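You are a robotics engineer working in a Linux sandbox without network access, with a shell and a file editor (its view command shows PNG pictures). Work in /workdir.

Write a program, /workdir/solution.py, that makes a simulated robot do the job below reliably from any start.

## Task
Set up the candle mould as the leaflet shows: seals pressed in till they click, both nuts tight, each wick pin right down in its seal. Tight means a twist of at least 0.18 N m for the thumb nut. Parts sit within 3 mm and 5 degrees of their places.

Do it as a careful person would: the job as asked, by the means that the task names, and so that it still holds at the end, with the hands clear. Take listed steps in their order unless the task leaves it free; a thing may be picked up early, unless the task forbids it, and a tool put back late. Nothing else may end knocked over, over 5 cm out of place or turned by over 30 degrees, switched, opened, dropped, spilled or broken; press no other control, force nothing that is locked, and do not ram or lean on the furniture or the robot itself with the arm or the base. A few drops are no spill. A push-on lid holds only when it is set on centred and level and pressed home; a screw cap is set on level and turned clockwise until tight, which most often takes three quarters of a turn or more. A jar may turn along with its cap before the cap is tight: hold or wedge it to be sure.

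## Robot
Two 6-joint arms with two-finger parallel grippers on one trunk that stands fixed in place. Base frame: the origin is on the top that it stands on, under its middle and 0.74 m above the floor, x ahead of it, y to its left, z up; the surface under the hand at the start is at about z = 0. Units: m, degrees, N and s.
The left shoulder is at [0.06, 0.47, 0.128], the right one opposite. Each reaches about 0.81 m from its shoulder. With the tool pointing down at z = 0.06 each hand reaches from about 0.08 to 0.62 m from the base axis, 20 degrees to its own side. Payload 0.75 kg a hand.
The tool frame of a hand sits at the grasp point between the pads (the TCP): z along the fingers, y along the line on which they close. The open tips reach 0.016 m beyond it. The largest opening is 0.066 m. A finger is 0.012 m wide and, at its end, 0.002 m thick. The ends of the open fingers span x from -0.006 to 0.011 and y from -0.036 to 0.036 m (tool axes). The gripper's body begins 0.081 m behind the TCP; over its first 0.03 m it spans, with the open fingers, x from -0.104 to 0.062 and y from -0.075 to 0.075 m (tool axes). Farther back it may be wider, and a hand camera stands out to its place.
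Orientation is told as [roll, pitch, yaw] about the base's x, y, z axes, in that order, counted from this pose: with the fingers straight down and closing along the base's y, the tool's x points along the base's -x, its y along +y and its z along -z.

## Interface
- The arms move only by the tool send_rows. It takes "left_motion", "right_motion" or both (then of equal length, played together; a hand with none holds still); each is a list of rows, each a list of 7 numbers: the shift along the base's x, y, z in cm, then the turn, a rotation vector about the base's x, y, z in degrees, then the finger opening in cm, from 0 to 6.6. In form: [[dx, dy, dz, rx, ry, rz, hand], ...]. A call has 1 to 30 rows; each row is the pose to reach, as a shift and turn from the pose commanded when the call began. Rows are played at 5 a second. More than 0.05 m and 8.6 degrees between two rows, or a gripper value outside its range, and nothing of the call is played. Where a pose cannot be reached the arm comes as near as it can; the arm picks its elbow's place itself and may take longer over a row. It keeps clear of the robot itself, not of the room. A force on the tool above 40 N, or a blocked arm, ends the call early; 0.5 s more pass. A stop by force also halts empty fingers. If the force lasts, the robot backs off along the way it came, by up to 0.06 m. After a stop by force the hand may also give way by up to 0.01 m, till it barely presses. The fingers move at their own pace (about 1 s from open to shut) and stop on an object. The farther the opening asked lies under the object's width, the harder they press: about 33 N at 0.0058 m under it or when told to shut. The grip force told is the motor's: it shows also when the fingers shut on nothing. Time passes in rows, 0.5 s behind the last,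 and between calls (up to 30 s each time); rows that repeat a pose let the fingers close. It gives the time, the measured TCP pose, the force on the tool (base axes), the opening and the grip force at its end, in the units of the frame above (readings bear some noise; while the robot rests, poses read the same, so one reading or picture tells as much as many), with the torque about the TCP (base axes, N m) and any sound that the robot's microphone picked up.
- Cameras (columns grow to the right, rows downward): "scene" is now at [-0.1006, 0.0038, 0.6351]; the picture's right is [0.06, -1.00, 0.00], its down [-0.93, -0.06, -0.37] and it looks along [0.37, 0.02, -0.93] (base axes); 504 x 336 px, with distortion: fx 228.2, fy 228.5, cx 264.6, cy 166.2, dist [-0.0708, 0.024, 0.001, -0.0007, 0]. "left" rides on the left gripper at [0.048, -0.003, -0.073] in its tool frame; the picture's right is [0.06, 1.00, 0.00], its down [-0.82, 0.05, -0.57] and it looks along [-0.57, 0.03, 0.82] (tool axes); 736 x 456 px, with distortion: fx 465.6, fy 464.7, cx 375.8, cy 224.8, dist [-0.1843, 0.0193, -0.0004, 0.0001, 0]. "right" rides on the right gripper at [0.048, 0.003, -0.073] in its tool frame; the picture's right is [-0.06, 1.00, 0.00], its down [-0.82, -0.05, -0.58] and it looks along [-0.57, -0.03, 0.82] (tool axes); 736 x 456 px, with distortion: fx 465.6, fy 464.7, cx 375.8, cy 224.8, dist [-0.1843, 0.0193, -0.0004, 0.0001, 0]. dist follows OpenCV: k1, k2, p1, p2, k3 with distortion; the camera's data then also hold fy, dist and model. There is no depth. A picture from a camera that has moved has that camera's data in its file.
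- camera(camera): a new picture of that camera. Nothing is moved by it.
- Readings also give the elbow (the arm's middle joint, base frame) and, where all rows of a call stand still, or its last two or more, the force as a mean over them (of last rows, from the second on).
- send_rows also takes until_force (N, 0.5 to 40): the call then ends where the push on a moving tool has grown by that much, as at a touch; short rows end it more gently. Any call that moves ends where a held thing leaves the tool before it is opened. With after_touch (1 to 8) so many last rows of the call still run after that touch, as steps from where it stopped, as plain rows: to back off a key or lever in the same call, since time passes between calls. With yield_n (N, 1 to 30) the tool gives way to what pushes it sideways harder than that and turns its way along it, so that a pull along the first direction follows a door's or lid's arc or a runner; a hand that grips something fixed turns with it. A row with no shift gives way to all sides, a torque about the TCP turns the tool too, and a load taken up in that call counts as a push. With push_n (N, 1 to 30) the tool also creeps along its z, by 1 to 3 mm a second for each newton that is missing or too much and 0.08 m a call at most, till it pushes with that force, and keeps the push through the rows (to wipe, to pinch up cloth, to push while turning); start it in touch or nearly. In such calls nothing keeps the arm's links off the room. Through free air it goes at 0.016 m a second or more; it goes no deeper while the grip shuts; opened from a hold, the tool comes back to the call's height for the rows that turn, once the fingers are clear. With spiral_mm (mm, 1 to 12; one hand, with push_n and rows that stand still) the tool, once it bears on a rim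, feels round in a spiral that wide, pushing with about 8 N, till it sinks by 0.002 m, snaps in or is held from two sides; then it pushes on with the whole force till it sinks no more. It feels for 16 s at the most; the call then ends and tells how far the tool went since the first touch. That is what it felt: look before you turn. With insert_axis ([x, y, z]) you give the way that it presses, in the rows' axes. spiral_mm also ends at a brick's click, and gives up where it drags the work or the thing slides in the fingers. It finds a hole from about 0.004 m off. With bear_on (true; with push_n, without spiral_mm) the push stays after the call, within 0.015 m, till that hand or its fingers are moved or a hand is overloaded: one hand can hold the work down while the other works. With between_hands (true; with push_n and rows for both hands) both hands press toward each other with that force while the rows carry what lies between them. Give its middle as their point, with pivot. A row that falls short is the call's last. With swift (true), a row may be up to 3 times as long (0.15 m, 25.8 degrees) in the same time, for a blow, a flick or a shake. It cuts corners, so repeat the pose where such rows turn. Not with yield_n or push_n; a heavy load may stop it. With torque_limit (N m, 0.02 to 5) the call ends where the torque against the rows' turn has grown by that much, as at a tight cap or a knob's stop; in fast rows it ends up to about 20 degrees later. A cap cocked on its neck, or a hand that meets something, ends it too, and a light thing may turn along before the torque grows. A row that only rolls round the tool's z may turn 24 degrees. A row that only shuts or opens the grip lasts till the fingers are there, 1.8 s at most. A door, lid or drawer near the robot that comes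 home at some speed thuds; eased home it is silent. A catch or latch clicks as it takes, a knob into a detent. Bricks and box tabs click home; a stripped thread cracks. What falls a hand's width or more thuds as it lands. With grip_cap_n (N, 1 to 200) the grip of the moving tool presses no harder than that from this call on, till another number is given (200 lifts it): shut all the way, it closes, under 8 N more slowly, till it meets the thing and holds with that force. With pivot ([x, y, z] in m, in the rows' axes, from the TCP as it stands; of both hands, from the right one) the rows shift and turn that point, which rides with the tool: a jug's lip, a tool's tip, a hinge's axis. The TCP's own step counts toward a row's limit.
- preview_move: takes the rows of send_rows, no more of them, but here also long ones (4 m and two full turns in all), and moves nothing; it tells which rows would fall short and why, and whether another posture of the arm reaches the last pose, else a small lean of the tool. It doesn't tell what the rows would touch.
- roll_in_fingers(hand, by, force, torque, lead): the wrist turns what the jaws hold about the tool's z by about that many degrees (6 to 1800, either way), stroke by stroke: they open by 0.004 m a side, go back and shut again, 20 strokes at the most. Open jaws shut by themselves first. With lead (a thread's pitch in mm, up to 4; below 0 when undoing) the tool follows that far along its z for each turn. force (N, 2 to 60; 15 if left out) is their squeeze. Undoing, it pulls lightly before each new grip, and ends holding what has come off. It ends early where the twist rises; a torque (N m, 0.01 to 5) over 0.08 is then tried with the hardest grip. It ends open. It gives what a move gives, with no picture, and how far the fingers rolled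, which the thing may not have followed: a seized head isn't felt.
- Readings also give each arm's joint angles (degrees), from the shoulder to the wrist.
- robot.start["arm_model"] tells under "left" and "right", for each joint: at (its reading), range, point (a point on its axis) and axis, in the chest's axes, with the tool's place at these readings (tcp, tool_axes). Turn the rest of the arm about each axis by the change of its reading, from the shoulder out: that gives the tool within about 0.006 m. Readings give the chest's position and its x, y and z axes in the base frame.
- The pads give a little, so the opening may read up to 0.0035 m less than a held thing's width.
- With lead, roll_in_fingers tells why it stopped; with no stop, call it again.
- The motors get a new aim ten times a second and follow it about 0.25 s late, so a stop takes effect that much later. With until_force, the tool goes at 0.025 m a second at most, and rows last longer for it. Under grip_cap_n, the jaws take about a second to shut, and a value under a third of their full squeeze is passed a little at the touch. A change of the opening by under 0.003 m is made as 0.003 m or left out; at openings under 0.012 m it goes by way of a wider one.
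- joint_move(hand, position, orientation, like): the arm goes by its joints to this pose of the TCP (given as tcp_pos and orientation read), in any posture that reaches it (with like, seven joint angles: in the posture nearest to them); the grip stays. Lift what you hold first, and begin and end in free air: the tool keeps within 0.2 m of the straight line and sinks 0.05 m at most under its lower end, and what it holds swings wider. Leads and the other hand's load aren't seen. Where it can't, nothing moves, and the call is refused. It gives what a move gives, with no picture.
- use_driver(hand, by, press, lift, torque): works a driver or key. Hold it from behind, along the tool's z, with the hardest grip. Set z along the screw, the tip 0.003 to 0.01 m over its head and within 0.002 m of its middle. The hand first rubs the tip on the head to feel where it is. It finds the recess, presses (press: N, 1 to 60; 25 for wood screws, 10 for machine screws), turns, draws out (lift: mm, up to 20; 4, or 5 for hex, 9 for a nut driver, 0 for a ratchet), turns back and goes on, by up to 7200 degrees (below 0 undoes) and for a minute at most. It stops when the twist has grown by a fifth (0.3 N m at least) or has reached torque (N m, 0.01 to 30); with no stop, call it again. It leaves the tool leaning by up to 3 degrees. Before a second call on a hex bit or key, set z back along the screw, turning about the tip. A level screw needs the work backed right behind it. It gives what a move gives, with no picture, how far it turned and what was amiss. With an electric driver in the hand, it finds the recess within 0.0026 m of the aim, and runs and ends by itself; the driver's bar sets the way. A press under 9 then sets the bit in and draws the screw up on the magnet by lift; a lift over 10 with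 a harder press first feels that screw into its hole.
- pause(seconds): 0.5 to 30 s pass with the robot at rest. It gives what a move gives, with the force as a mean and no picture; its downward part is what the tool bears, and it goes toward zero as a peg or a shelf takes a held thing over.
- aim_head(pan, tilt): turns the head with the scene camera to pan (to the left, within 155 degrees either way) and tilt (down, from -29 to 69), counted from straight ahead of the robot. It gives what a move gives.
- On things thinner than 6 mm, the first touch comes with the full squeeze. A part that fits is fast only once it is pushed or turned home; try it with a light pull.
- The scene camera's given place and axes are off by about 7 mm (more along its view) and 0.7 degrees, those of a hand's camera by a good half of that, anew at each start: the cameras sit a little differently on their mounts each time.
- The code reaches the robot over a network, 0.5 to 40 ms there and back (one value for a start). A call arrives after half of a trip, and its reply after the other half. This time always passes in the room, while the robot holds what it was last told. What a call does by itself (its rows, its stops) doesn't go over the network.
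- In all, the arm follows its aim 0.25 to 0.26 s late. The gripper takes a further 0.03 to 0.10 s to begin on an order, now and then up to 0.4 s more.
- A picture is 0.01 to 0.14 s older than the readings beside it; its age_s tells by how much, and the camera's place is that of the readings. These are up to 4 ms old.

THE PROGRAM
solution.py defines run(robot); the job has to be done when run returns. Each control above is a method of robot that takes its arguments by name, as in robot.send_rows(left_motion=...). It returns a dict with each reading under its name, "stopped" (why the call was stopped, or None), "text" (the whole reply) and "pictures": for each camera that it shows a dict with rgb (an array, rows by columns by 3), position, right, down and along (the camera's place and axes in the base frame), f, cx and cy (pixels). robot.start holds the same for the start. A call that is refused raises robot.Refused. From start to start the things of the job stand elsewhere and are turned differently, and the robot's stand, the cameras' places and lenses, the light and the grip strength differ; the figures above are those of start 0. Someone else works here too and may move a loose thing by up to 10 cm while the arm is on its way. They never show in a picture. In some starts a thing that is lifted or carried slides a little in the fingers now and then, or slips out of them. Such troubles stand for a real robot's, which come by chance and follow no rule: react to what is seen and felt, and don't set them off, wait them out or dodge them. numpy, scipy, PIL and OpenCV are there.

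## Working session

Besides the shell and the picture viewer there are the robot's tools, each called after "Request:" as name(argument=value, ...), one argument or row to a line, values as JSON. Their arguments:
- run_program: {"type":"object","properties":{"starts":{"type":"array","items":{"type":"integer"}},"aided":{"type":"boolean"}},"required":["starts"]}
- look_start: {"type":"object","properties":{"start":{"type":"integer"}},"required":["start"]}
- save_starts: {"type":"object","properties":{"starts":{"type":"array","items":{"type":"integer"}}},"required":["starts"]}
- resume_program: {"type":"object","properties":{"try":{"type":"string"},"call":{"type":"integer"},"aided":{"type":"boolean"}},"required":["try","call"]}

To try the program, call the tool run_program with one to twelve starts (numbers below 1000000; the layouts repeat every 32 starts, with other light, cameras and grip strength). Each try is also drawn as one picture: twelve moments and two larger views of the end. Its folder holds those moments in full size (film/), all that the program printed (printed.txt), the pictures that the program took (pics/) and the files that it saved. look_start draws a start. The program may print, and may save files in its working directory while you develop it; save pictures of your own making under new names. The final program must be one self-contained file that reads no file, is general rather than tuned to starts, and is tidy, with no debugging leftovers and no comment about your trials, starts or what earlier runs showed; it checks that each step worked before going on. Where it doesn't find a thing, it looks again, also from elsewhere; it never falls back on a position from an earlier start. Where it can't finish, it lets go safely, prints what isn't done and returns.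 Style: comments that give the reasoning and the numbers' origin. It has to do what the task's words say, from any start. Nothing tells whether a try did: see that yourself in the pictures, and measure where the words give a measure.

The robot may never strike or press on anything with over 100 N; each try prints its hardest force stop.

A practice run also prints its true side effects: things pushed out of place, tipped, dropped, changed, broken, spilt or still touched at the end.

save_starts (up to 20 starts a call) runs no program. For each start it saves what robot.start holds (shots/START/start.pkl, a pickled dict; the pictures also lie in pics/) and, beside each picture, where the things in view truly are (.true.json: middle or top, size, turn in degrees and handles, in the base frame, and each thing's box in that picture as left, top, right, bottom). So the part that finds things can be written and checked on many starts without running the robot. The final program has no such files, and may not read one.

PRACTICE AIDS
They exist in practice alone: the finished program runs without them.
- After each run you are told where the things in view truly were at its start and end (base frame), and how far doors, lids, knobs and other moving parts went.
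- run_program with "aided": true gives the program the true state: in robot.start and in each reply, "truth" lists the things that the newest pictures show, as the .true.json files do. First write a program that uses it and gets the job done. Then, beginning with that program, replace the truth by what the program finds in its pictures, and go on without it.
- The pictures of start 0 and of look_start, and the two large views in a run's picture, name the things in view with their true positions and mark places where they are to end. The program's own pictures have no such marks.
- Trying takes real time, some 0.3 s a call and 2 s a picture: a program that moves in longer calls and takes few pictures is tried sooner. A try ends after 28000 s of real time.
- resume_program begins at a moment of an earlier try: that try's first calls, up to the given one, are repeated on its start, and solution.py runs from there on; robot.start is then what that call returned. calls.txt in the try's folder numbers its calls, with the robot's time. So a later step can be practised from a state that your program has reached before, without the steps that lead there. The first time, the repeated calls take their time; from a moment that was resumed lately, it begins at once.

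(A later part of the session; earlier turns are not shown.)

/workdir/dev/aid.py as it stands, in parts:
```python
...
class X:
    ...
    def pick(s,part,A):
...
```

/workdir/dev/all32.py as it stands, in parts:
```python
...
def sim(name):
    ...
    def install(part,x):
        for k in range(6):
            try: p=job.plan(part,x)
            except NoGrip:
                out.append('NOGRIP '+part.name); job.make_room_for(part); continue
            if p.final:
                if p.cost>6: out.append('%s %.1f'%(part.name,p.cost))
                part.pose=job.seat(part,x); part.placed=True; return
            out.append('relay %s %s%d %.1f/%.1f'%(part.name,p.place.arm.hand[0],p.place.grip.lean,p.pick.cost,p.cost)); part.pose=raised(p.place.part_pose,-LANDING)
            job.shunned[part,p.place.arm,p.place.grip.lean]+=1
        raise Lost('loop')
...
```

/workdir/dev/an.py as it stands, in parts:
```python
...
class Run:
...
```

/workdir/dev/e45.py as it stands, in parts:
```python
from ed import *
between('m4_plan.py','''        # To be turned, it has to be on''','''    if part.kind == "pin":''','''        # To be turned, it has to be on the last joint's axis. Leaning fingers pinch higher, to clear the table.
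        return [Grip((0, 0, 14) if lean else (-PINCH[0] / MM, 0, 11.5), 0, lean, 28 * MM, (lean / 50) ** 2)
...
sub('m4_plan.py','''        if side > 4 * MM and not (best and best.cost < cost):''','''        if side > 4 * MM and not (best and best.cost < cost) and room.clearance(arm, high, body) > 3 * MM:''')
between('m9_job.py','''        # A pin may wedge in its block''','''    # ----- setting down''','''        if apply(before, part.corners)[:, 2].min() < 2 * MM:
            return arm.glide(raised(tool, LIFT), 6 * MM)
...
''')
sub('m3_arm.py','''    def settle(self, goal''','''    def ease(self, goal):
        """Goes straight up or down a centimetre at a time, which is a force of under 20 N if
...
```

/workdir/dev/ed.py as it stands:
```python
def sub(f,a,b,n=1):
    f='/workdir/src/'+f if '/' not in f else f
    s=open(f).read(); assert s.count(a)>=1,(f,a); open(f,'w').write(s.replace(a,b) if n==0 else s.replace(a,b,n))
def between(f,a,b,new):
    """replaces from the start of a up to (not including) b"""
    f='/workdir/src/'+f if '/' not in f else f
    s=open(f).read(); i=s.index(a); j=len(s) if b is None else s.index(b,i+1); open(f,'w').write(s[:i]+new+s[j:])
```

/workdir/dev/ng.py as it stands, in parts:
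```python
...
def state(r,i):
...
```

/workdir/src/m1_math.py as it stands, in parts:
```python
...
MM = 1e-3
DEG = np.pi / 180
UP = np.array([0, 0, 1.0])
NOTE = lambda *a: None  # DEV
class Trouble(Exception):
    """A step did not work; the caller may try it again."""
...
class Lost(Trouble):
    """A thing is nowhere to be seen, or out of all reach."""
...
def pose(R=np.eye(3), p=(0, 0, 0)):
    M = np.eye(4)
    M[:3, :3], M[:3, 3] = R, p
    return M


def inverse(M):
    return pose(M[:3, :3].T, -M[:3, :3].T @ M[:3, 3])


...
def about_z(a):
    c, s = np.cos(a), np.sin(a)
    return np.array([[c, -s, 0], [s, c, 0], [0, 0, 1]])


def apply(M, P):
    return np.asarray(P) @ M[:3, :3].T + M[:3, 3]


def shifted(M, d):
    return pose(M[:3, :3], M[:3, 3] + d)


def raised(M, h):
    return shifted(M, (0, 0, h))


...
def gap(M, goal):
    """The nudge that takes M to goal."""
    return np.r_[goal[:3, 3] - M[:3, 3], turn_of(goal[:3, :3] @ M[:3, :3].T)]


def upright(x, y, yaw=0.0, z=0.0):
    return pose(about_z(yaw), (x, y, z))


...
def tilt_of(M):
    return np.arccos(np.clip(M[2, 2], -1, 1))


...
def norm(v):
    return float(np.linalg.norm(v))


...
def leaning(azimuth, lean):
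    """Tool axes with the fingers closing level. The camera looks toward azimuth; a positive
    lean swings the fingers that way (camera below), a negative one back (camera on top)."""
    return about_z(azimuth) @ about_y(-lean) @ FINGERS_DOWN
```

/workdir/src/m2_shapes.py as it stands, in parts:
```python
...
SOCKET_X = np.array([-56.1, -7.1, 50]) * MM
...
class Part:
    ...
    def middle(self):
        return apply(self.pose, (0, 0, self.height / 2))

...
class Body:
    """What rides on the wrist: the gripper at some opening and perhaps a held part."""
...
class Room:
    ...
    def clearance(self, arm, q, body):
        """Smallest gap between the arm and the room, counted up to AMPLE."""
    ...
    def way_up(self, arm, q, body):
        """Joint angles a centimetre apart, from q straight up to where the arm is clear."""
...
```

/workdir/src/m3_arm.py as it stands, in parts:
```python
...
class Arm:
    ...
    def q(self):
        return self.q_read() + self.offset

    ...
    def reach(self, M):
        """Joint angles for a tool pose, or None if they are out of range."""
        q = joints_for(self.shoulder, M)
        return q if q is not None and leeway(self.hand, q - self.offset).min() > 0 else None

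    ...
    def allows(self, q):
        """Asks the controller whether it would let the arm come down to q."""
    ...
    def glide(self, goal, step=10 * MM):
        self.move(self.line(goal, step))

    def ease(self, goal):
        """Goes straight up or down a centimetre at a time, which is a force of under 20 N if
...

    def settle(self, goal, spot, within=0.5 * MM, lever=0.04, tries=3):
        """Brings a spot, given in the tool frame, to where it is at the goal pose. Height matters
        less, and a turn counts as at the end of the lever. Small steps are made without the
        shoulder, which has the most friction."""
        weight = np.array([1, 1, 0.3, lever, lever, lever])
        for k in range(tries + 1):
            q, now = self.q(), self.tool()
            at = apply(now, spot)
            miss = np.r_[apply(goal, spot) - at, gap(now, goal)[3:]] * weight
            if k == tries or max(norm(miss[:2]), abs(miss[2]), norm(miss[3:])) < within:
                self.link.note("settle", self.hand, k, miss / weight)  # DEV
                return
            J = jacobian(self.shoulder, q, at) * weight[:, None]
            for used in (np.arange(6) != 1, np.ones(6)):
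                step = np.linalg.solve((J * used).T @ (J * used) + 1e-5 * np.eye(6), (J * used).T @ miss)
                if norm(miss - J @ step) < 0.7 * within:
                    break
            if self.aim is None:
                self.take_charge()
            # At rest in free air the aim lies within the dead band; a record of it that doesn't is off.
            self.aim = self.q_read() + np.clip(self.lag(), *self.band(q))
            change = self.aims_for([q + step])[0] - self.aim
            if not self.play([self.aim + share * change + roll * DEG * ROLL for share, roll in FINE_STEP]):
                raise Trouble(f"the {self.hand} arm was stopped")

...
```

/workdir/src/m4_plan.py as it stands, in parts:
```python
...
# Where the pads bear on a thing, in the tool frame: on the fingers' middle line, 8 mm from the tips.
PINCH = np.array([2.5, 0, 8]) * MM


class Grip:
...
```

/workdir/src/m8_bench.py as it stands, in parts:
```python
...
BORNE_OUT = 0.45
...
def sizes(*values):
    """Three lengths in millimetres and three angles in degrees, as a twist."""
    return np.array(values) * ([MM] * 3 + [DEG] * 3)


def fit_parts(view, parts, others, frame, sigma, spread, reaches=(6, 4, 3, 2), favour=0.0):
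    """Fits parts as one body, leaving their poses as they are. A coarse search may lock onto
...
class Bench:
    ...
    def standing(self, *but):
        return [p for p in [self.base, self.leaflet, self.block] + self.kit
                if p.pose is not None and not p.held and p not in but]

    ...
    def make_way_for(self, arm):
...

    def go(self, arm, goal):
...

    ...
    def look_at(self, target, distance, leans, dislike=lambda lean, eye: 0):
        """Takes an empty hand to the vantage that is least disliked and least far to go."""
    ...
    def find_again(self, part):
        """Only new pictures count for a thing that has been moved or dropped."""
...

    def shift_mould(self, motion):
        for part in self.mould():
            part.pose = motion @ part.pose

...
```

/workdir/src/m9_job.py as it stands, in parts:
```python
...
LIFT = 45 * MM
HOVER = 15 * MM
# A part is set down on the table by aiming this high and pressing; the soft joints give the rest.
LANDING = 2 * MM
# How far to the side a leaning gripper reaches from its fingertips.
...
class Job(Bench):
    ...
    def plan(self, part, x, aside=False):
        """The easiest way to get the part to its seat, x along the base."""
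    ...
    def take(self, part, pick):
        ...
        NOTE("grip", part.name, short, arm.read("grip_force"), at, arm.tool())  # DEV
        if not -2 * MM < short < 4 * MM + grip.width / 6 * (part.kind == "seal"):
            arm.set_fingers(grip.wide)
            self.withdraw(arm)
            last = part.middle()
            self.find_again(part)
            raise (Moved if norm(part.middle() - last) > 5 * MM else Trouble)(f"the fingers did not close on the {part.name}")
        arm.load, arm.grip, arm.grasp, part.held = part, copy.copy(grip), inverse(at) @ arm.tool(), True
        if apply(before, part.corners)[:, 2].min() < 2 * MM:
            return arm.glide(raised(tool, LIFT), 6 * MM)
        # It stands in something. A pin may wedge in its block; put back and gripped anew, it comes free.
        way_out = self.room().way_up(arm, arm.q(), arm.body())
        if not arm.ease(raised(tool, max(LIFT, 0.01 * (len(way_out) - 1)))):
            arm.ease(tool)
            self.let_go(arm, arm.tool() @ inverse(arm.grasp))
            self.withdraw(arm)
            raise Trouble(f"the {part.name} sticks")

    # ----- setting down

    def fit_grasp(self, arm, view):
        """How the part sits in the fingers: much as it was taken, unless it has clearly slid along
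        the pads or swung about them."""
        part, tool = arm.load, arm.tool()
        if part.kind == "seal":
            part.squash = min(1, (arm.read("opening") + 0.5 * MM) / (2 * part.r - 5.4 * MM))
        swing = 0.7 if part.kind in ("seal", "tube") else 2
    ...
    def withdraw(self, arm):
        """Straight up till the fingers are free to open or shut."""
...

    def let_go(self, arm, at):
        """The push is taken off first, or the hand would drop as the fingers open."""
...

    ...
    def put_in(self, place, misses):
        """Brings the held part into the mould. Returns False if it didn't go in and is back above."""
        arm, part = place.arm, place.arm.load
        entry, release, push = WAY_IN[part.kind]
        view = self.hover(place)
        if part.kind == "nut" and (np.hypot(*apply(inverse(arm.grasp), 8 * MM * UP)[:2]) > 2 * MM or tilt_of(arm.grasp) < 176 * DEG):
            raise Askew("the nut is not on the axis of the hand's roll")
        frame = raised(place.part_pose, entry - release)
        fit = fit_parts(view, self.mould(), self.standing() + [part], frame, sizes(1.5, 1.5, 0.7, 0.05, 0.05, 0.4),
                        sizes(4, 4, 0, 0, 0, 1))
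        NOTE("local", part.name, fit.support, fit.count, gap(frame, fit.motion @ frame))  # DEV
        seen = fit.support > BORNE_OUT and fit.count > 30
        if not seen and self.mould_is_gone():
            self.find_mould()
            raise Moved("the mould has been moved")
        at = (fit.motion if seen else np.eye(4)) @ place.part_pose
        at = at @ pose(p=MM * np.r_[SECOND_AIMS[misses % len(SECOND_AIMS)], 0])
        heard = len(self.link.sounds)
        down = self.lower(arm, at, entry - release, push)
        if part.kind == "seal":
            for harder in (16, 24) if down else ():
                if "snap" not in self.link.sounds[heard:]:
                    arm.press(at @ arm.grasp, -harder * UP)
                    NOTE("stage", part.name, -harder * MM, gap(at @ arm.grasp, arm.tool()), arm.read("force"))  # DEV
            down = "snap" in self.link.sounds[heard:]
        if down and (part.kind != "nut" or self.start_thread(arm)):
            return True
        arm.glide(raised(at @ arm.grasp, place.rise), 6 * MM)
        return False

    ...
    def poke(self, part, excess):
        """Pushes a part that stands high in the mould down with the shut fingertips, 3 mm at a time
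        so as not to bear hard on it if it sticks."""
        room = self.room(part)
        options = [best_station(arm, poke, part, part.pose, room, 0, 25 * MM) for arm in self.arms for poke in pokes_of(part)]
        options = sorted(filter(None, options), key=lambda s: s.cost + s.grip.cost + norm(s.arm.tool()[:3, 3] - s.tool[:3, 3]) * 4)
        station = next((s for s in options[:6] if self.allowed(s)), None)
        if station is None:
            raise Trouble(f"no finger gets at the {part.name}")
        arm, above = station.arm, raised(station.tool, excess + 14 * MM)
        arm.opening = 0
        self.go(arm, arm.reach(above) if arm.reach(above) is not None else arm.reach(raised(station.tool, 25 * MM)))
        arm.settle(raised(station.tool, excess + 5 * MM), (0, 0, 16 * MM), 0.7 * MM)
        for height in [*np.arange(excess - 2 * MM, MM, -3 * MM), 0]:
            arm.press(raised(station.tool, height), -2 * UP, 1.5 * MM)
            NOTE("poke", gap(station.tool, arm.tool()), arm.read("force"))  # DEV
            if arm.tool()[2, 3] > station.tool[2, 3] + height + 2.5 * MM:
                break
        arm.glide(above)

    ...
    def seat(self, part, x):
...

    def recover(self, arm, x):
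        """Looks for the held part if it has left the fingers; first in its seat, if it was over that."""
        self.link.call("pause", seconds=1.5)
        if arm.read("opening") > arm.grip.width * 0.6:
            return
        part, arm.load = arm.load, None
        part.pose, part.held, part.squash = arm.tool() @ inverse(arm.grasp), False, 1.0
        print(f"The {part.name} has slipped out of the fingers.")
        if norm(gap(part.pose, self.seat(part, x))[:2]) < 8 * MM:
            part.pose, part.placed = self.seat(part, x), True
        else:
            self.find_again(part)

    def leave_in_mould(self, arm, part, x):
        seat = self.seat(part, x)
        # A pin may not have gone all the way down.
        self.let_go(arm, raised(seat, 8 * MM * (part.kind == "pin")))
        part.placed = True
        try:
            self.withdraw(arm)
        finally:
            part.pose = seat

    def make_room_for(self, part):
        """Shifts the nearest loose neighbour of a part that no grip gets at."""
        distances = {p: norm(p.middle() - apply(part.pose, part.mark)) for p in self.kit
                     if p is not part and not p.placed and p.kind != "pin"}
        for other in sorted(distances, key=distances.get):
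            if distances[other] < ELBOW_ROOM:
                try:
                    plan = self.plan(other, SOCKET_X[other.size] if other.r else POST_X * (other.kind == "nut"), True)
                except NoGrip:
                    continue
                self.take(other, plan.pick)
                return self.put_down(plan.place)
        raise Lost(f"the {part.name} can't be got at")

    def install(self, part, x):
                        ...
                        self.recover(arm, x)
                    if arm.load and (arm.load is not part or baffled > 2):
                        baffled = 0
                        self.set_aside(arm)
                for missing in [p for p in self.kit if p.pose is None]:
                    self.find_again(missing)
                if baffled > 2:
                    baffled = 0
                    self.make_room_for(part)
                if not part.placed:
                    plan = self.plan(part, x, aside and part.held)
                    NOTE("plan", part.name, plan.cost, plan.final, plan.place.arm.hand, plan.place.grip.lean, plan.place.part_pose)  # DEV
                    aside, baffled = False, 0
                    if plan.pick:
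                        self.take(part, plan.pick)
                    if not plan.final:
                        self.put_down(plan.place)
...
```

```bash
cd /workdir && sed -n 80,325p src/m5_see.py; cat src/m7_search.py
```

```text
    def shows(self, P, others=()):
        """Which points are in the picture and hidden neither by the robot nor by other parts."""
        uv, z = self.project(P), self.depths(P)
        seen = (z > 0.03) & ((uv > 4) & (uv < self.size - 5)).all(1)
        column, row = np.int32(uv[seen]).T
        seen[seen] = self.depth[row, column] > 100 * z[seen]
        seen[seen] = ~hidden(P[seen], self.pose[:3, 3], others)
        return seen

    def contrast(self, cue, inner, outer):
        """From 0 to 1: how much stronger the cue is at the inner pixels than at the outer."""
        image = self.cues["dark" if cue == "shade" else cue]
        a, b = self.sample(image, inner), self.sample(image, outer)
        if cue == "any":
            return np.minimum(10 * np.abs(a - b).sum(-1) / ((a + b).sum(-1) + 30), 1)
        return np.clip((a - b) / {"dark": 25, "shade": 8}.get(cue, 150), 0, 1)


# ---------------------------------------------------------------------------
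# The edges by which a part is known. An edge is a cue and an array of rows: a point, the
# edge's direction there, and a point on the side where the cue is strong.
# ---------------------------------------------------------------------------

def edge_rows(P, direction, inner):
    return np.hstack(np.broadcast_arrays(P, direction, inner))


def circle(r, z, x=0.0, outside=False):
    P, out = Cylinder(r, z, z, x).loop()
    return edge_rows(P + z * UP, np.cross(UP, out), P + z * UP + out * (MM if outside else -MM))


def flanks(rod, eye):
    """The two straight sides of a cylinder's outline."""
    d = eye[:2] - (rod.x, 0)
    half = np.arccos(min(rod.r / norm(d), 1))
    z = np.linspace(rod.z0 + MM, rod.z1 - MM, min(int((rod.z1 - rod.z0) / (2.5 * MM)), 16))
    axis = np.outer(z, UP) + (rod.x, 0, 0)
    return np.vstack([edge_rows(axis + about_z(np.arctan2(d[1], d[0]) + a)[:, 0] * rod.r, UP, axis)
                      for a in (half, -half)])


def outline(solid, eye):
    """Where a solid's silhouette runs: between a face that is seen and one that is not."""
    P, out = solid.loop()
    facing = ((eye - P) * out).sum(1) > 0
    inner = P.mean(0) + UP * (solid.z0 + solid.z1) / 2
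    rows = [edge_rows(P + z * UP, np.cross(UP, out), inner)[facing != seen]
            for z, seen in ((solid.z1, eye[2] > solid.z1), (solid.z0, eye[2] < solid.z0))]
    return np.vstack(rows + ([flanks(solid, eye)] if isinstance(solid, Cylinder) else []))


def crease(solid, z, eye):
    """The upper edge of the sides that are well in view; shading alone marks it."""
    P, out = solid.loop()
    return edge_rows(P + z * UP, np.cross(UP, out), P.mean(0))[((eye - P) * out).sum(1) > 0.2 * norm(eye)][::2]


def seen_through(rows, r, z, x, eye):
    """The rows whose sight lines pass through a level circle."""
    through = rows[:, :2] + (eye[:2] - rows[:, :2]) * (z - rows[:, 2:3]) / (eye[2] - rows[:, 2:3])
    return rows[np.linalg.norm(through - (x, 0), axis=1) < r]


def bore(r, z0, z1, x, eye):
    """The outline of what is seen through a hole in a plate."""
    return np.vstack([seen_through(circle(r, z, x, outside=True), r, other, x, eye) for z, other in ((z0, z1), (z1, z0))])


def clear_of(rows, solids, eye, beyond=0.0, grow=0.5 * MM):
    """The rows whose sight lines, drawn on `beyond` the edge, meet none of the solids."""
    for solid in solids:
        rows = rows[~solid.hides(rows[:, :3] + beyond * (rows[:, :3] - eye), eye, grow)]
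    return rows


def joint_outline(solids, eye):
    """The silhouette of several solids together."""
    return np.vstack([clear_of(outline(s, eye), [o for o in solids if o is not s], eye, 1, 0) for s in solids])


def edges_of(part, eye):
    """The edges that an eye, given in the part's frame, sees of it. The sizes are those of the
    edges as they show, bevels included, fitted to pictures from all sides."""
    above, free = bool(eye[2] > part.height), part.held or lying(part.pose)
    if part.kind == "base":
        slab, posts = Box((-115, 115), (-40, 40), (2, 19), 8), part.solids[1:]
        sockets = np.vstack([circle(r + 1.8 * MM, 18.1 * MM, x) for r, x in zip(TUBE_R, SOCKET_X)])
        return [("green", clear_of(outline(slab, eye), posts, eye, 1, 1.5 * MM)),
                ("any", clear_of(crease(slab, 19.6 * MM, eye), posts, eye, 0, 1.5 * MM)),
                ("shade", clear_of(sockets, posts, eye, 0, 1.5 * MM)),
                ("any", np.vstack([flanks(Cylinder(3.9 * MM, 0.03, 0.149, post.x), eye) for post in posts]))]
    if part.kind == "seal":
        flange, plug = Cylinder(part.r + MM, 0, 15.3 * MM), Cylinder(part.r - 2.3 * MM, 15 * MM, 24.3 * MM)
        crown, funnel = Cylinder(part.r - 4.4 * MM, 24 * MM, part.height), part.r - 5.3 * MM
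        hole = seen_through(circle(1.8 * MM, 18.3 * MM), funnel - MM, part.height, 0, eye)
        shading = [("any", crease(flange, 15.2 * MM, eye)), ("any", circle(funnel, 26.6 * MM)[::2])] * (norm(eye) < 0.2)
        return [("red", joint_outline([flange, plug, crown], eye))] + above * ([("dark", hole)] + shading)
    if part.kind == "tube" and lying(part.pose) and not part.held:
        # Its upper side mirrors the ceiling, and shows best at the ends.
        P, out = part.solids[0].loop()
        ends = [edge_rows(P + z * UP, np.cross(UP, out), part.mark)[out @ eye > 0.6 * norm(eye[:2])] for z in (0, part.height)]
        return [("any", np.vstack(ends)), ("any", flanks(part.solids[0], eye)[::2])]
    if part.kind == "tube":
        # Polished steel mirrors its surroundings: only the rim stands out, and the inside is
        # dark only while the lower end is shut.
        # Glare widens the rim by half a pixel a side, and from farther than 0.2 m its outer edge
        # blurs into the inner.
        distance = norm(eye - part.height * UP)
        glare = 1.1 * MM * distance
        rim = [("any" if part.held or part.placed else "dark", circle(part.r - 1.61 * MM - glare, part.height))]
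        rim += (distance < 0.2) * [("any", circle(part.r - 0.24 * MM + glare, part.height))]
        return above * rim + part.held * [("any", outline(part.solids[0], eye)[::2])]
    if part.kind == "pan":
        walls = [Box((-111, 111), y, (0, 22)) for y in ((-29, -26), (26, 29))]
        walls += [Box(x, (-29, 29), (0, 22)) for x in ((-111, -84), (84, 111))]
        holes = np.vstack([bore(r - 2.33 * MM, 4 * MM, 7.8 * MM, x, eye) for r, x in zip(TUBE_R, SOCKET_X)])
        wells = [Box(x, (-26, 26), (0, 0)).loop() for x in ((-108, -87.5), (-85, 85), (87.5, 108))]
        rim = np.vstack([edge_rows(P, np.cross(UP, out), P - MM * out) for P, out in wells])
        return [("blue", outline(Box((-111, 111), (-28.85, 28.85), (0, 21)), eye)),
                ("any", clear_of(holes, walls, eye)[::1 + 3 * part.placed])] + (above and norm(eye) < 0.4) * [("shade", carried(rim[::2], pose(p=21.6 * MM * UP)))]
    if part.kind == "bridge":
        holes = [circle(1.9 * MM, 12.8 * MM, x) for x in SOCKET_X]
        holes += [circle(4.3 * MM, 14 * MM, x) for x in (-POST_X, POST_X) if not part.placed]
        return [("yellow", outline(part.solids[0], eye))] + above * [("dark", np.vstack(holes))]
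    if part.kind == "nut":
        # The brass may glint white, or stand against the yellow bridge. From above, the hub is in shadow.
        hub = [Cylinder(7.9 * MM, 0, 5.5 * MM)] * bool(eye[2] < 0.4 * norm(eye))
        sides = joint_outline([Cylinder(13.65 * MM, 5.5 * MM, 15 * MM), Cylinder(13.3 * MM, 15 * MM, part.height)] + hub, eye)
        r, z = (13.3 * MM, part.height) if above else (7.7 * MM, 0)
        face = [("any", circle(r, z)[::2]), ("any" if free or part.placed else "dark", circle(4.24 * MM, z))]
        return [("yellow", sides[::2]), ("any", sides[1::2])] + face * bool(abs(eye[2] - z) > 0.25 * norm(eye))
    if part.kind == "pin":
        head = [Cylinder(6.75 * MM, 114 * MM, 130 * MM), Cylinder(5.1 * MM, 130 * MM, part.height)]
        # The shaft is a mirror. Its blunt end shows plainly only against the dark inside of the pan.
        tip = circle(1.3 * MM, 0, outside=True)
        tip = np.repeat(tip[tip[:, :2] @ eye[:2] > 0.2 * MM * norm(eye[:2])], 3, axis=0)
        shaft = flanks(Cylinder(1.5 * MM, 4 * MM, 110 * MM), eye)
        return [("dark", joint_outline(head, eye))] + free * [("any", clear_of(shaft, head, eye))] + part.held * [("dark", tip)]
    t = np.linspace(0, 1, 24)[:, None]
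    corners = np.array([(-0.21, 0, 0.15), (-0.21, 0, 0), (0.21, 0, 0), (0.21, 0, 0.15)])
    return [("white", np.vstack([edge_rows(a + t * (b - a), b - a, (0, 0, 0.1)) for a, b in zip(corners, corners[1:])]))]


def carried(rows, M):
    return np.hstack([apply(M, rows[:, :3]), rows[:, 3:6] @ M[:3, :3].T, apply(M, rows[:, 6:])])


def edges_in(view, parts, others):
    """The edges of some parts that the view shows, in the base frame, and what share they are
    of those that it would show with nothing in the way."""
    found, total = [], 1e-9
    for part in parts:
        rest = [p for p in others if p is not part]
        for cue, rows in edges_of(part, apply(inverse(part.pose), view.pose[:3, 3])):
            total += len(rows)
            rows = carried(rows, part.pose @ np.diag([1, part.squash, 1, 1]))
            rows = rows[view.shows(rows[:, :3], rest)]
            if len(rows):
                found.append((cue, rows))
    return found, sum(len(rows) for _, rows in found) / total


# ---------------------------------------------------------------------------
# Fitting edges to a picture
# ---------------------------------------------------------------------------

class Fit:
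    """Moves edges as one body till they lie on the picture's. The motion is a twist in `frame`:
    first searched for over +-spread, then refined under a prior of +-sigma. Afterwards `motion`
    is that motion in the base frame, `support` the share of the edges that the picture bears
    out (`supports` edge by edge) and `information` the inverse covariance of the twist."""

    def __init__(self, view, edges, frame, sigma, spread, reaches=(4, 3, 2, 2)):
        self.view, self.frame, self.count = view, frame, sum(len(rows) for _, rows in edges)
        self.x, self.support, self.information = np.zeros(6), 0.0, np.zeros((6, 6))
        self.supports = []
        if self.count >= 8:
            self.rows = carried(np.vstack([rows for _, rows in edges]), inverse(frame))
            ends = np.cumsum([0] + [len(rows) for _, rows in edges])
            self.groups = [(cue, slice(a, b)) for (cue, _), a, b in zip(edges, ends, ends[1:])]
            self.search(np.array(spread, float))
            for reach in reaches:
                self.refine(np.array(sigma), reach)
            uv, normal, _ = self.lay()
            borne = self.contrast(uv[:, None], normal[:, None], 1.8)[:, 0] * self.snug
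            self.support, self.supports = borne.mean(), [borne[rows].mean() for _, rows in self.groups]
        self.motion = frame @ twist(self.x) @ inverse(frame)

    def lay(self):
        """The edge points' pixels, their outward normals, and pixel motion per unit of twist."""
        at = lambda P, x: self.view.project(apply(self.frame @ twist(x), P))
        P = self.rows[:, :3]
        uv = at(P, self.x)
        along = at(P + 1e-5 * self.rows[:, 3:6], self.x) - uv
        normal = along[:, ::-1] * (1, -1) / (np.linalg.norm(along, axis=1, keepdims=True) + 1e-15)
        inward = at(P + 0.01 * (self.rows[:, 6:] - P), self.x) - uv
        normal *= np.where((normal * inward).sum(1) > 0, -1, 1)[:, None]
        return uv, normal, np.stack([at(P, self.x + d) - uv for d in 1e-6 * np.eye(6)], -1) / 1e-6

    def contrast(self, uv, normal, width):
        return np.vstack([self.view.contrast(cue, uv[rows] - width * normal[rows], uv[rows] + width * normal[rows])
                          for cue, rows in self.groups])

    def search(self, spread):
        """Tries a grid of twists, as fine as 1500 tries allow, then finer ones round the best."""
        while spread.any():
            uv, normal, J = self.lay()
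            pixels = spread * np.sqrt((J ** 2).sum(1).mean(0))
            width = 1.5
            while np.prod(2 * np.ceil(pixels / width) + 1) > 1500:
                width *= 1.2
            steps = np.ceil(pixels / width).astype(int)
            grid = np.array(list(itertools.product(*[np.arange(-n, n + 1) / max(n, 1) for n in steps])))
            score = self.contrast(uv[:, None] + (J @ (grid * spread).T).transpose(0, 2, 1), normal[:, None], width).mean(0)
            self.x = self.x + spread * grid[np.argmax(score - 0.01 * (grid ** 2).sum(1))]
            spread = np.minimum(1.5 * spread / np.maximum(steps, 1), 0.7 * spread) * (width > 2)

    def refine(self, sigma, reach):
        """Each point looks `reach` pixels along its normal for the steepest change of colour
        that has the right cue; the twist is then solved for with outliers weighted down."""
        uv, normal, J = self.lay()
        J = (J * normal[:, :, None]).sum(1)
        t = np.arange(-reach - 1, reach + 1.1, 0.5)
        line = uv[:, None] + t[:, None] * normal[:, None]
        profile = sum(self.view.sample(self.view.cues["any"], line + k * normal[:, None, ::-1] * (1, -1)) for k in (-1, 0, 1)) / 3
        slope = np.linalg.norm(profile[:, 2:] - profile[:, :-2], axis=2)
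        before, peak, after = slope[:, :-2], slope[:, 1:-1], slope[:, 2:]
        cue = 0.1 + 0.9 * self.contrast(line[:, 2:-2], normal[:, None], 1.8)
        merit = ((peak >= before) & (peak > after)) * np.sqrt(peak) * cue * np.exp(-(t[2:-2] / reach) ** 2)
        best = np.arange(len(uv)), merit.argmax(1)
        a, b, c = before[best], peak[best], after[best]
        offset = t[2:-2][best[1]] + np.clip(0.25 * (a - c) / (a - 2 * b + c - 1e-6), -0.5, 0.5)
        trust = (merit[best] > 0) * np.minimum(b / 5, 1) * np.sqrt(cue[best])
        step = np.zeros(6)
        for _ in range(4):
            w = trust / (1 + ((offset - J @ step) / (0.3 * reach)) ** 2)      # per square pixel
            self.information = J.T @ (J * w[:, None])
            step = np.linalg.solve(self.information + np.diag(sigma ** -2.0),
                                   J.T @ (w * offset) - self.x / sigma ** 2)
        self.x = self.x + step
        # Real edges lie within half a pixel and 0.2 mm of the model's.
        play = 0.5 + 0.2 * MM * self.view.focal[0] / norm(apply(self.frame, self.rows[:, :3].mean(0)) - self.view.pose[:3, 3])
        self.snug = (merit[best] > 0) * np.exp(-0.5 * ((offset - J @ step) / play) ** 2)
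        self.found, self.normal, self.w, self.left = uv + offset[:, None] * normal, normal, w, offset - J @ step  # DEV
# ---------------------------------------------------------------------------
# Finding things on the table
# ---------------------------------------------------------------------------

CELL = 2.5 * MM
TABLE = np.stack(np.meshgrid(np.arange(-0.12, 0.72, CELL), np.arange(-0.66, 0.66, CELL), [0.0],
                             indexing="ij"), -1)[:, :, 0]
# The cue that a thing fills its footprint with, and the height at which it does.
MARK = {"base": ("green", 16 * MM), "leaflet": ("white", 0), "seal": ("red", 15 * MM),
        "tube": ("dark", 75 * MM), "pan": ("blue", 12 * MM), "bridge": ("yellow", 10 * MM),
        "nut": ("yellow", 12 * MM), "pin": ("dark", 127 * MM)}
# How things stand, where it isn't flat on the table: the pins in their block, the leaflet leaning.
STANCE = {"pin": pose(p=(0, 0, 5 * MM)), "leaflet": pose(about_x(-30 * DEG))}
# The other tilts at which a part comes to rest when it falls, each with its mark. At 70 degrees
# a tube lies with one end on something 2 cm high, such as the pan or the base.
FALLEN = {"seal": [(94, "red", 20 * MM), (109, "red", 20 * MM), (180, "red", 25 * MM)],
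          "tube": [(90, "white", 30 * MM), (70, "white", 40 * MM)],
          "nut": [(90, "yellow", 16 * MM), (180, "yellow", 10 * MM)],
          "pin": [(87, "dark", 9 * MM)]}


def stances_of(part, fallen):
    """(pose, cue, height of the mark) for each way in which the part may be resting."""
    return [(STANCE.get(part.kind, np.eye(4)), *MARK[part.kind])] + fallen * [
        (part.resting(tilt), *mark) for tilt, *mark in FALLEN.get(part.kind, ())]


def headings(part, spot, stance):
    """The poses to try at a spot. Pan and bridge look alike from either end but for their holes.
    The base is laid out, and the leaflet faces the robot, with x to the robot's right."""
    step = 45 if lying(stance) else 180 if part.kind in ("pan", "bridge") else 360
    return [spot @ pose(about_z(yaw * DEG)) @ stance for yaw in range(0, 360, step)]


def plan_view(views, cue, height, screens):
    """A cue from 0 to 1 on a level plane, averaged over the views; and how well each cell is seen."""
    total, weight = np.zeros((2, *TABLE.shape[:2]), np.float32)
    for view in views:
        P = TABLE + height * UP
        seen = np.float32(view.shows(P.reshape(-1, 3), screens).reshape(P.shape[:2]))
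        value = view.sample(view.cues[cue], view.project(P)) / 255
        if cue == "dark":
            # Exposure differs from picture to picture, so darkness counts against the surroundings.
            around = cv2.blur(value * seen, (31, 31)) / (cv2.blur(seen, (31, 31)) + 1e-3)
            value = np.clip((value - around) / 0.12, 0, 1)
        seen *= view.sharpness(P)
        total, weight = total + seen * value, weight + seen
    return total / (weight + 1e-6), weight


def candidates(part, stance, marks, seen, area, count):
    """The poses at which the part's footprint is best filled and its surroundings empty."""
    solid = part.solids[-1 if part.kind == "pin" else 0]
    shape, yaws = apply(stance, solid.corners()), np.arange(-180, 0, 4) * DEG
    if part.kind == "leaflet":
        # Only its lower margin lies on the table, and it faces the robot.
        shape, yaws = Box((-210, 210), (0, 20), (0, 0)).corners(), np.arange(-125, -54, 3) * DEG
    half = int(np.linalg.norm(shape[:, :2], axis=1).max() / CELL) + 5
    marks = np.where(seen > 0, marks, 0.2).astype(np.float32)
    best, best_yaw = np.full(marks.shape, -1.0), np.zeros(marks.shape)
    for yaw in [0] if part.round and not lying(stance) else yaws:
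        inside = np.zeros((2 * half + 1,) * 2, np.float32)
        cells = (shape @ about_z(yaw).T)[:, 1::-1] / CELL + half
        cv2.fillConvexPoly(inside, cv2.convexHull(np.int32(cells * 16)), 1, shift=4)
        band = cv2.dilate(inside, cv2.getStructuringElement(cv2.MORPH_ELLIPSE, (7, 7))) - inside
        match = cv2.filter2D(marks, -1, inside / inside.sum() - band / band.sum())
        best, best_yaw = np.maximum(best, match), np.where(match > best, yaw, best_yaw)
    found, best = [], best * area
    for _ in range(count):
        i, j = np.unravel_index(best.argmax(), best.shape)
        if best[i, j] > 0.12:
            found.append(upright(*TABLE[i, j, :2], best_yaw[i, j]))
        cv2.circle(best, (int(j), int(i)), min(half, 14), -1, -1)
    return found


def appraise(part, at, views, others):
    """Slides the part over the table, from `at` to where the four best views show it. Returns how
    well they bear it out (0 to 1), how much they count together, and the pose."""
    trial = copy.copy(part)
    trial.pose, others = at, [p for p in others if p is not part]
    looks = []
    for view in views:
        if view.shows(apply(at, part.corners)).any():
            edges, share = edges_in(view, [trial], others)
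            looks += [(share ** 2 * float(view.sharpness(trial.middle())), view, edges)] * (share > 0.3)
    if not looks:
        return 0.0, 0.0, at
    looks = sorted(looks, key=lambda look: -look[0])[:4]
    frame = upright(*apply(at, part.mark)[:2], yaw_of(at))
    turning = (24 if lying(at) else 0 if part.round else 3) * DEG
    fits = []
    for _, view, edges in looks:
        # A footprint tells less of where a lying part is, so a wider search is tried as well.
        spreads = [np.array([slack, slack, 0, 0, 0, turning]) for slack in (view.slack, 12 * MM)[:1 + lying(at)]]
        fits.append(max((Fit(view, edges, frame, spread + 1e-5, spread) for spread in spreads), key=lambda fit: fit.support))
    weight, support = np.array([look[0] for look in looks]), np.array([fit.support for fit in fits])
    x = np.average([fit.x for fit in fits], axis=0, weights=weight * support ** 4 + 1e-9)
    return weight @ support / (weight.sum() + 0.01), weight.sum(), frame @ twist(x) @ inverse(frame) @ at


def overlap(a, b):
    """Whether two parts would stand in each other."""
    def pierces(p, q):
        P = apply(inverse(q.pose) @ p.pose, p.balls[:, :3])
        return any(solid.contains(P, -1.5 * MM).any() for solid in q.solids)
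    return norm(a.middle() - b.middle()) < 10 * MM or pierces(a, b) or pierces(b, a)


def footprints(parts):
    """The cells of the table on which the parts stand."""
    P, taken = TABLE.reshape(-1, 3) + 6 * MM * UP, np.zeros(TABLE.shape[:2], bool)
    for part in parts:
        taken |= part.solids[0].contains(apply(inverse(part.pose), P), 6 * MM).reshape(taken.shape)
    return taken


def search(wanted, views, known, area, proof, effort=1, fallen=False):
    """Gives the wanted parts, all of one kind, the poses within `area` that the views bear out
    best. A find needs views that count `proof` together; effort multiplies the places that are
    tried. Parts that aren't found keep the pose None; likely places that want a closer look
    are returned."""
    kind, screens = wanted[0].kind, [p for p in known if p.kind == "leaflet"]
    offers, hints, known = [], [], list(known)
    area = area & ~footprints(known)
    for stance, *mark in stances_of(wanted[0], fallen):
        marks, seen = plan_view(views, *mark, screens)
        count = 3 + effort if lying(stance) else effort * {"tube": 10, "pin": 14, "nut": 8}.get(kind, 4)
        for part in {part.size: part for part in wanted}.values():
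            for spot in candidates(part, stance, marks, seen, area, count):
                offers += [(*appraise(part, at, views, known), part.size) for at in headings(part, spot, stance)]
    for support, weight, at, size in sorted(offers, key=lambda offer: -offer[0]):
        part = next((p for p in wanted if p.size == size and p.pose is None), None)
        trial = copy.copy(wanted[0] if part is None else part)
        trial.pose = at
        free = not any(overlap(trial, other) for other in known)
        NOTE("offer", kind, size, support, weight, at, free)  # DEV
        if part is not None and free and support > (0.4 + 0.25 * proof if weight > proof else 0.3):
            if weight > proof:
                part.pose = at
                known.append(part)
            else:
                hints.append(trial.middle())
    return hints
```

```bash
cd /workdir && rm -rf src_old12 && cp -r src src_old12 && cd dev && cat > e46.py <<'E'
from ed import *
# settle: more tries when the miss stays large
sub('m3_arm.py','''    def settle(self, goal, spot, within=0.5 * MM, lever=0.04, tries=3):''','''    def settle(self, goal, spot, within, lever=0.04):''')
sub('m3_arm.py','''        shoulder, which has the most friction."""''','''        shoulder, which has the most friction. Each step scatters by about a millimetre, so from
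        the third on twice the miss will do."""''')
sub('m3_arm.py','''        for k in range(tries + 1):''','''        for k in itertools.count():''')
sub('m3_arm.py','''            if k == tries or max(norm(miss[:2]), abs(miss[2]), norm(miss[3:])) < within:''','''            if k == 8 or max(norm(miss[:2]), abs(miss[2]), norm(miss[3:])) < within * (1 + (k > 2)):''')
# drawing out
between('m9_job.py','''        if apply(before, part.corners)[:, 2].min() < 2 * MM:''','''    # ----- setting down''','''        if apply(before, part.corners)[:, 2].min() < 2 * MM:
            arm.glide(raised(tool, LIFT), 6 * MM)
        else:
            self.draw_out(arm, raised(tool, max(LIFT, 0.01 * (len(self.room().way_up(arm, arm.q(), arm.body())) - 1))))

    def draw_out(self, arm, goal):
        """Lifts a part that stands in something. A pin may wedge in its hole; put back and gripped anew, it comes free."""
        part, start = arm.load, arm.tool()
        if not arm.ease(goal):
            arm.ease(start)
            self.let_go(arm, arm.tool() @ inverse(arm.grasp))
            self.withdraw(arm)
            raise Trouble(f"the {part.name} sticks")

''')
sub('m9_job.py','''        arm.glide(raised(at @ arm.grasp, place.rise), 6 * MM)
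        return False''','''        self.draw_out(arm, raised(at @ arm.grasp, place.rise))
        return False''')
# a pin that stayed in a hole
sub('m8_bench.py','''    def shift_mould(self, motion):''','''    def find_below(self, pin):
        """A pin that has left the fingers over a hole may have stayed in it at any height. Returns
        its pose if so. The look goes across the row of holes, to keep the other pins aside."""
        target, row, found = apply(pin.pose, 0.08 * UP), self.base.pose[:3, 0], [(0, None)]
        view = self.look_at(target, 0.28, range(-5, 26, 10), lambda lean, eye: abs(lean - 10) / 15 + 20 * abs((eye - target) @ row))
        for height in np.arange(pin.pose[2, 3], 0, -16 * MM) if view else ():
            seen = copy.copy(pin)
            seen.pose = upright(*pin.pose[:2, 3], 0, height)
            fit = fit_parts(view, [seen], self.standing(pin), pose(p=apply(seen.pose, pin.mark)), sizes(3, 3, 8, 2, 2, 0),
                            sizes(8, 8, 10, 0, 0, 0))
            NOTE("below", height, fit.support, fit.count, fit.x)  # DEV
            found.append((fit.support, shifted(seen.pose, fit.x[:3])))
        support, at = max(found, key=lambda item: item[0])
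        return at if support > BORNE_OUT + 0.1 else None

    def shift_mould(self, motion):''')
between('m9_job.py','''        if norm(gap(part.pose, self.seat(part, x))[:2]) < 8 * MM:''','''    def leave_in_mould''','''        seat, stuck = self.seat(part, x), self.find_below(part) if part.kind == "pin" else None
        if stuck is not None and norm(gap(stuck, seat)[:3]) > 15 * MM:
            part.pose = stuck
        elif norm(gap(part.pose, seat)[:2]) < 8 * MM:
            part.pose, part.placed = seat, True
        else:
            self.find_again(part)

''')
# shoving
sub('m4_plan.py','''PINCH = np.array([2.5, 0, 8]) * MM
''','''PINCH = np.array([2.5, 0, 8]) * MM
TIPS = PINCH + 8 * MM * UP
''')
open('/workdir/src/m4_plan.py','a').write('''

def pushes(arm, part, shift, room, others):
    """Tool poses from which the shut fingertips can push a small part over the table by `shift`,
    those with the most room for the hand first. `others` is the room without the part."""
    way, corners, body, found = shift / norm(shift), apply(part.pose, part.corners), Body(0), []
    back = part.middle() - way * ((part.middle() - corners) @ way).max()
    back[2] = 0.7 * corners[:, 2].max()
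    for lean, azimuth, roll in itertools.product((5, 20, 35, 50), range(0, 360, 30), range(0, 360, 45)):
        R = leaning(azimuth * DEG, lean * DEG) @ about_z(roll * DEG)
        # Fingers that lean over the part have to begin farther back.
        for behind in (5 * MM, 10 * MM, 16 * MM):
            tool = pose(R, back - behind * way - R @ TIPS)
            path = [arm.reach(raised(shifted(tool, share * shift), up)) for share, up in ((0, LIFT), (0, 0), (0.5, 0), (1, 0), (1, LIFT))]
            if any(q is None for q in path) or np.abs(np.diff(path, axis=0)).max() > 0.7:
                break
            if room.clearance(arm, path[1], body) > 2 * MM:
                laden = Body(0, part, inverse(raised(part.pose, 5 * MM)) @ tool)
                gaps = [others.clearance(arm, q, laden) for q in path]
                if min(gaps) > 2 * MM:
                    found.append((lean / 5000 + behind - gaps[0], tool))
                break
    return [tool for _, tool in sorted(found, key=lambda item: item[0])]
''')
sub('m9_job.py','''    def make_room_for(self, part):
        """Shifts the nearest loose neighbour of a part that no grip gets at."""''','''    def shove(self, part, x):
        """Pushes a seal or a nut to where a grip gets at it. A push needs less room than a grip, as
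        the hand may be rolled any way. Returns False if there is no such push."""
        here, room, others, options = part.pose, self.room(), self.room(part), []
        for arm, azimuth in itertools.product(self.arms, range(0, 360, 30)):
            shift = SHOVE * about_z(azimuth * DEG)[:, 0]
            tools = pushes(arm, part, shift, room, others)
            try:
                part.pose = shifted(here, shift)
                options += [(self.plan(part, x).cost, arm, shift, tools)] if tools else []
            except NoGrip:
                continue
            finally:
                part.pose = here
        for _, arm, shift, tools in sorted(options, key=lambda option: option[0]):
            self.make_way_for(arm)
            for tool in tools[:10]:
                if all(arm.allows(arm.reach(M)) for M in (tool, shifted(tool, shift))):
                    NOTE("shove", arm.hand, shift, tool)  # DEV
                    arm.opening = 0
                    self.go(arm, arm.reach(raised(tool, LIFT)))
                    arm.glide(tool, 5 * MM)
                    arm.glide(shifted(tool, shift), 3 * MM)
                    part.pose = shifted(here, shift)
                    arm.glide(raised(shifted(tool, 0.8 * shift), 10 * MM), 4 * MM)
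                    self.withdraw(arm)
                    self.find_again(part)
                    return True
        return False

    def make_room_for(self, part, x):
        """Shifts the nearest loose neighbour of a part that no grip gets at, or else the part itself."""''')
sub('m9_job.py','''        raise Lost(f"the {part.name} can't be got at")''','''        if not (part.kind in ("seal", "nut") and self.shove(part, x)):
            raise Lost(f"the {part.name} can't be got at")''')
sub('m9_job.py','''self.make_room_for(part)''','''self.make_room_for(part, x)''')
sub('m9_job.py','''HOVER = 15 * MM
''','''HOVER = 15 * MM
SHOVE = 55 * MM
''')
sub('m9_job.py','''arm.settle(raised(station.tool, excess + 5 * MM), (0, 0, 16 * MM), 0.7 * MM)''','''arm.settle(raised(station.tool, excess + 5 * MM), TIPS, 0.7 * MM)''')
E
python3 e46.py; grep -n "settle(" ../src/*.py | cut -c1-170; sed -i 's/job.make_room_for(part)/job.make_room_for(part,x)/' all32.py
cat > q15.py <<'E'
from ng import *
r=Run('044_start160'); job,j=state(r,97)
for k in (0,2): p=job.kit[k]; p.pose=job.seat(p,SOCKET_X[k]); p.placed=True
part=job.kit[1]; room,others=job.room(),job.room(part); here=part.pose; print(here[:3,3])
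for az in range(0,360,30):
    t=time.time(); shift=SHOVE*about_z(az*DEG)[:,0]; arm=job.arms[0]; T=pushes(arm,part,shift,room,others); t1=time.time()
    c=None
    if T:
        part.pose=shifted(here,shift)
        try: p=job.plan(part,SOCKET_X[1]); c=(round(p.cost,1),p.pick.grip.lean,(arm.reach(p.pick.tool)/DEG).round(0))
        except NoGrip: pass
        part.pose=here
    print(az,len(T),'%.1fs %.1fs'%(t1-t,time.time()-t1),c)
    for M in T[:3]: print('      ',(arm.reach(M)/DEG).round(0),'tip',(apply(M,TIPS)*1000).round(0),'tilt %.0f'%(180-tilt_of(M)/DEG),'y',M[:3,1].round(2))
r=Run('044_start144'); job,j=state(r,600)
B=job.base.pose
E
python3 q15.py
```

```text
../src/m3_arm.py:194:    def settle(self, goal, spot, within, lever=0.04):
../src/m9_job.py:53:        arm.settle(arm.tool(np.r_[q[:5], arm.q()[5]]), (0, 0, 10 * MM), 0.8 * MM + 0.3 * (height - SEAT_Z["nut"]))
../src/m9_job.py:55:        arm.settle(arm.tool(np.r_[q[:5], arm.q()[5]]), (0, 0, 10 * MM), 0.6 * MM)
../src/m9_job.py:234:        arm.settle(tool, PINCH, 0.7 * MM)
../src/m9_job.py:321:        arm.settle(above, inverse(arm.grasp)[:3, 3], 0.4 * MM, 0.04 if part.round else 0.09)
../src/m9_job.py:507:        arm.settle(raised(station.tool, excess + 5 * MM), TIPS, 0.7 * MM)
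[ 0.    0.34 -0.  ]
0 0 0.3s 0.0s None
30 0 0.2s 0.0s None
60 0 0.2s 0.0s None
90 0 0.2s 0.0s None
120 0 0.2s 0.0s None
150 1 0.2s 0.6s None
       [-64.   8. 142. -26.  76.  73.] tip [ 24. 329.  19.] tilt 50 y [ 0.56 -0.32 -0.77]
180 1 0.2s 2.1s (np.float64(10.7), 60, array([-76.,   9., 151., -45.,  73., 164.]))
       [-62.   6. 144. -25.  76.  74.] tip [ 28. 342.  19.] tilt 50 y [ 0.56 -0.32 -0.77]
210 3 0.2s 0.5s (np.float64(6.1), -50, array([-74.,   1., 153., -48.,  65., -25.]))
       [-60.   5. 147. -24.  75.  76.] tip [ 29. 358.  19.] tilt 50 y [ 0.56 -0.32 -0.77]
       [ -59.    4.  147.  -23.   75. -104.] tip [ 29. 358.  19.] tilt 50 y [-0.56  0.32  0.77]
       [ -59.    4.  147.  -23.   76. -149.] tip [ 29. 358.  19.] tilt 50 y [-0.75 -0.39  0.54]
240 1 0.2s 0.5s (np.float64(4.5), -50, array([-73.,   6., 145., -42.,  69., -25.]))
       [ -60.    2.  151.  -24.   74. -104.] tip [ 17. 369.  19.] tilt 50 y [-0.56  0.32  0.77]
270 0 0.2s 0.0s None
300 0 0.2s 0.0s None
330 0 0.2s 0.0s None
```

```bash
cd /workdir && ls && wc -l src/*.py && cat build.py && ls dev | tail -80
```

```text
build.py
dev
mont.py
pics
runs
sheet.py
shots
solution.py
src
src_old1
src_old10
src_old11
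src_old12
src_old2
src_old3
src_old4
src_old5
src_old6
src_old7
src_old8
src_old9
start0
v
   194 src/m1_math.py
   296 src/m2_shapes.py
   265 src/m3_arm.py
   127 src/m4_plan.py
   325 src/m5_see.py
   110 src/m6_eyes.py
   144 src/m7_search.py
   331 src/m8_bench.py
   712 src/m9_job.py
  2504 total
import sys,glob,re
src='\n\n'.join(open(f).read() for f in sorted(glob.glob('/workdir/src/m*.py')))
if sys.argv[1]=='final':
    src='\n'.join(l for l in src.split('\n') if not l.endswith('# DEV'))
else:
    src='import os\nos.environ["OPENBLAS_NUM_THREADS"]="1"\n'+src+'\nmain=globals().get("run")\n'+open('/workdir/dev/devtail.py').read()+''.join(open('/workdir/dev/'+f).read() for f in sys.argv[2:])
open('/workdir/solution.py','w').write(src); compile(src,'solution.py','exec'); print(len(src.split('\n')),'lines')
off.py
p1.py
p1a.txt
p1b.txt
p2.py
plot.py
probe.pkl
probe.py
probe2.py
probe3.py
pt.py
q1.py
q10.py
q11.py
q12.py
q13.py
q14.py
q15.py
q2.py
q3.py
q4.py
q5.py
q6.py
q7.py
q8.py
q9.py
r1.py
r2.py
r3.py
r4.py
r5.py
r6.py
r7.py
r8.py
rs.py
s1.py
s2.py
s3.py
s4.py
s5.py
s6.py
s7.py
s8.py
s9.py
sights.pkl
sl.py
so.py
st.py
state.pkl
t.py
t1.py
t2.py
t3.py
t4.py
t4b.py
t5.py
t6.py
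tr.py
truth.pkl
vis0.py
wu.py
x1.py
x10.py
x11.py
x12.py
x13.py
x14.py
x15.py
x16.py
x17.py
x18.py
x19.py
x2.py
x3.py
x4.py
x5.py
x6.py
x7.py
x8.py
x9.py
```

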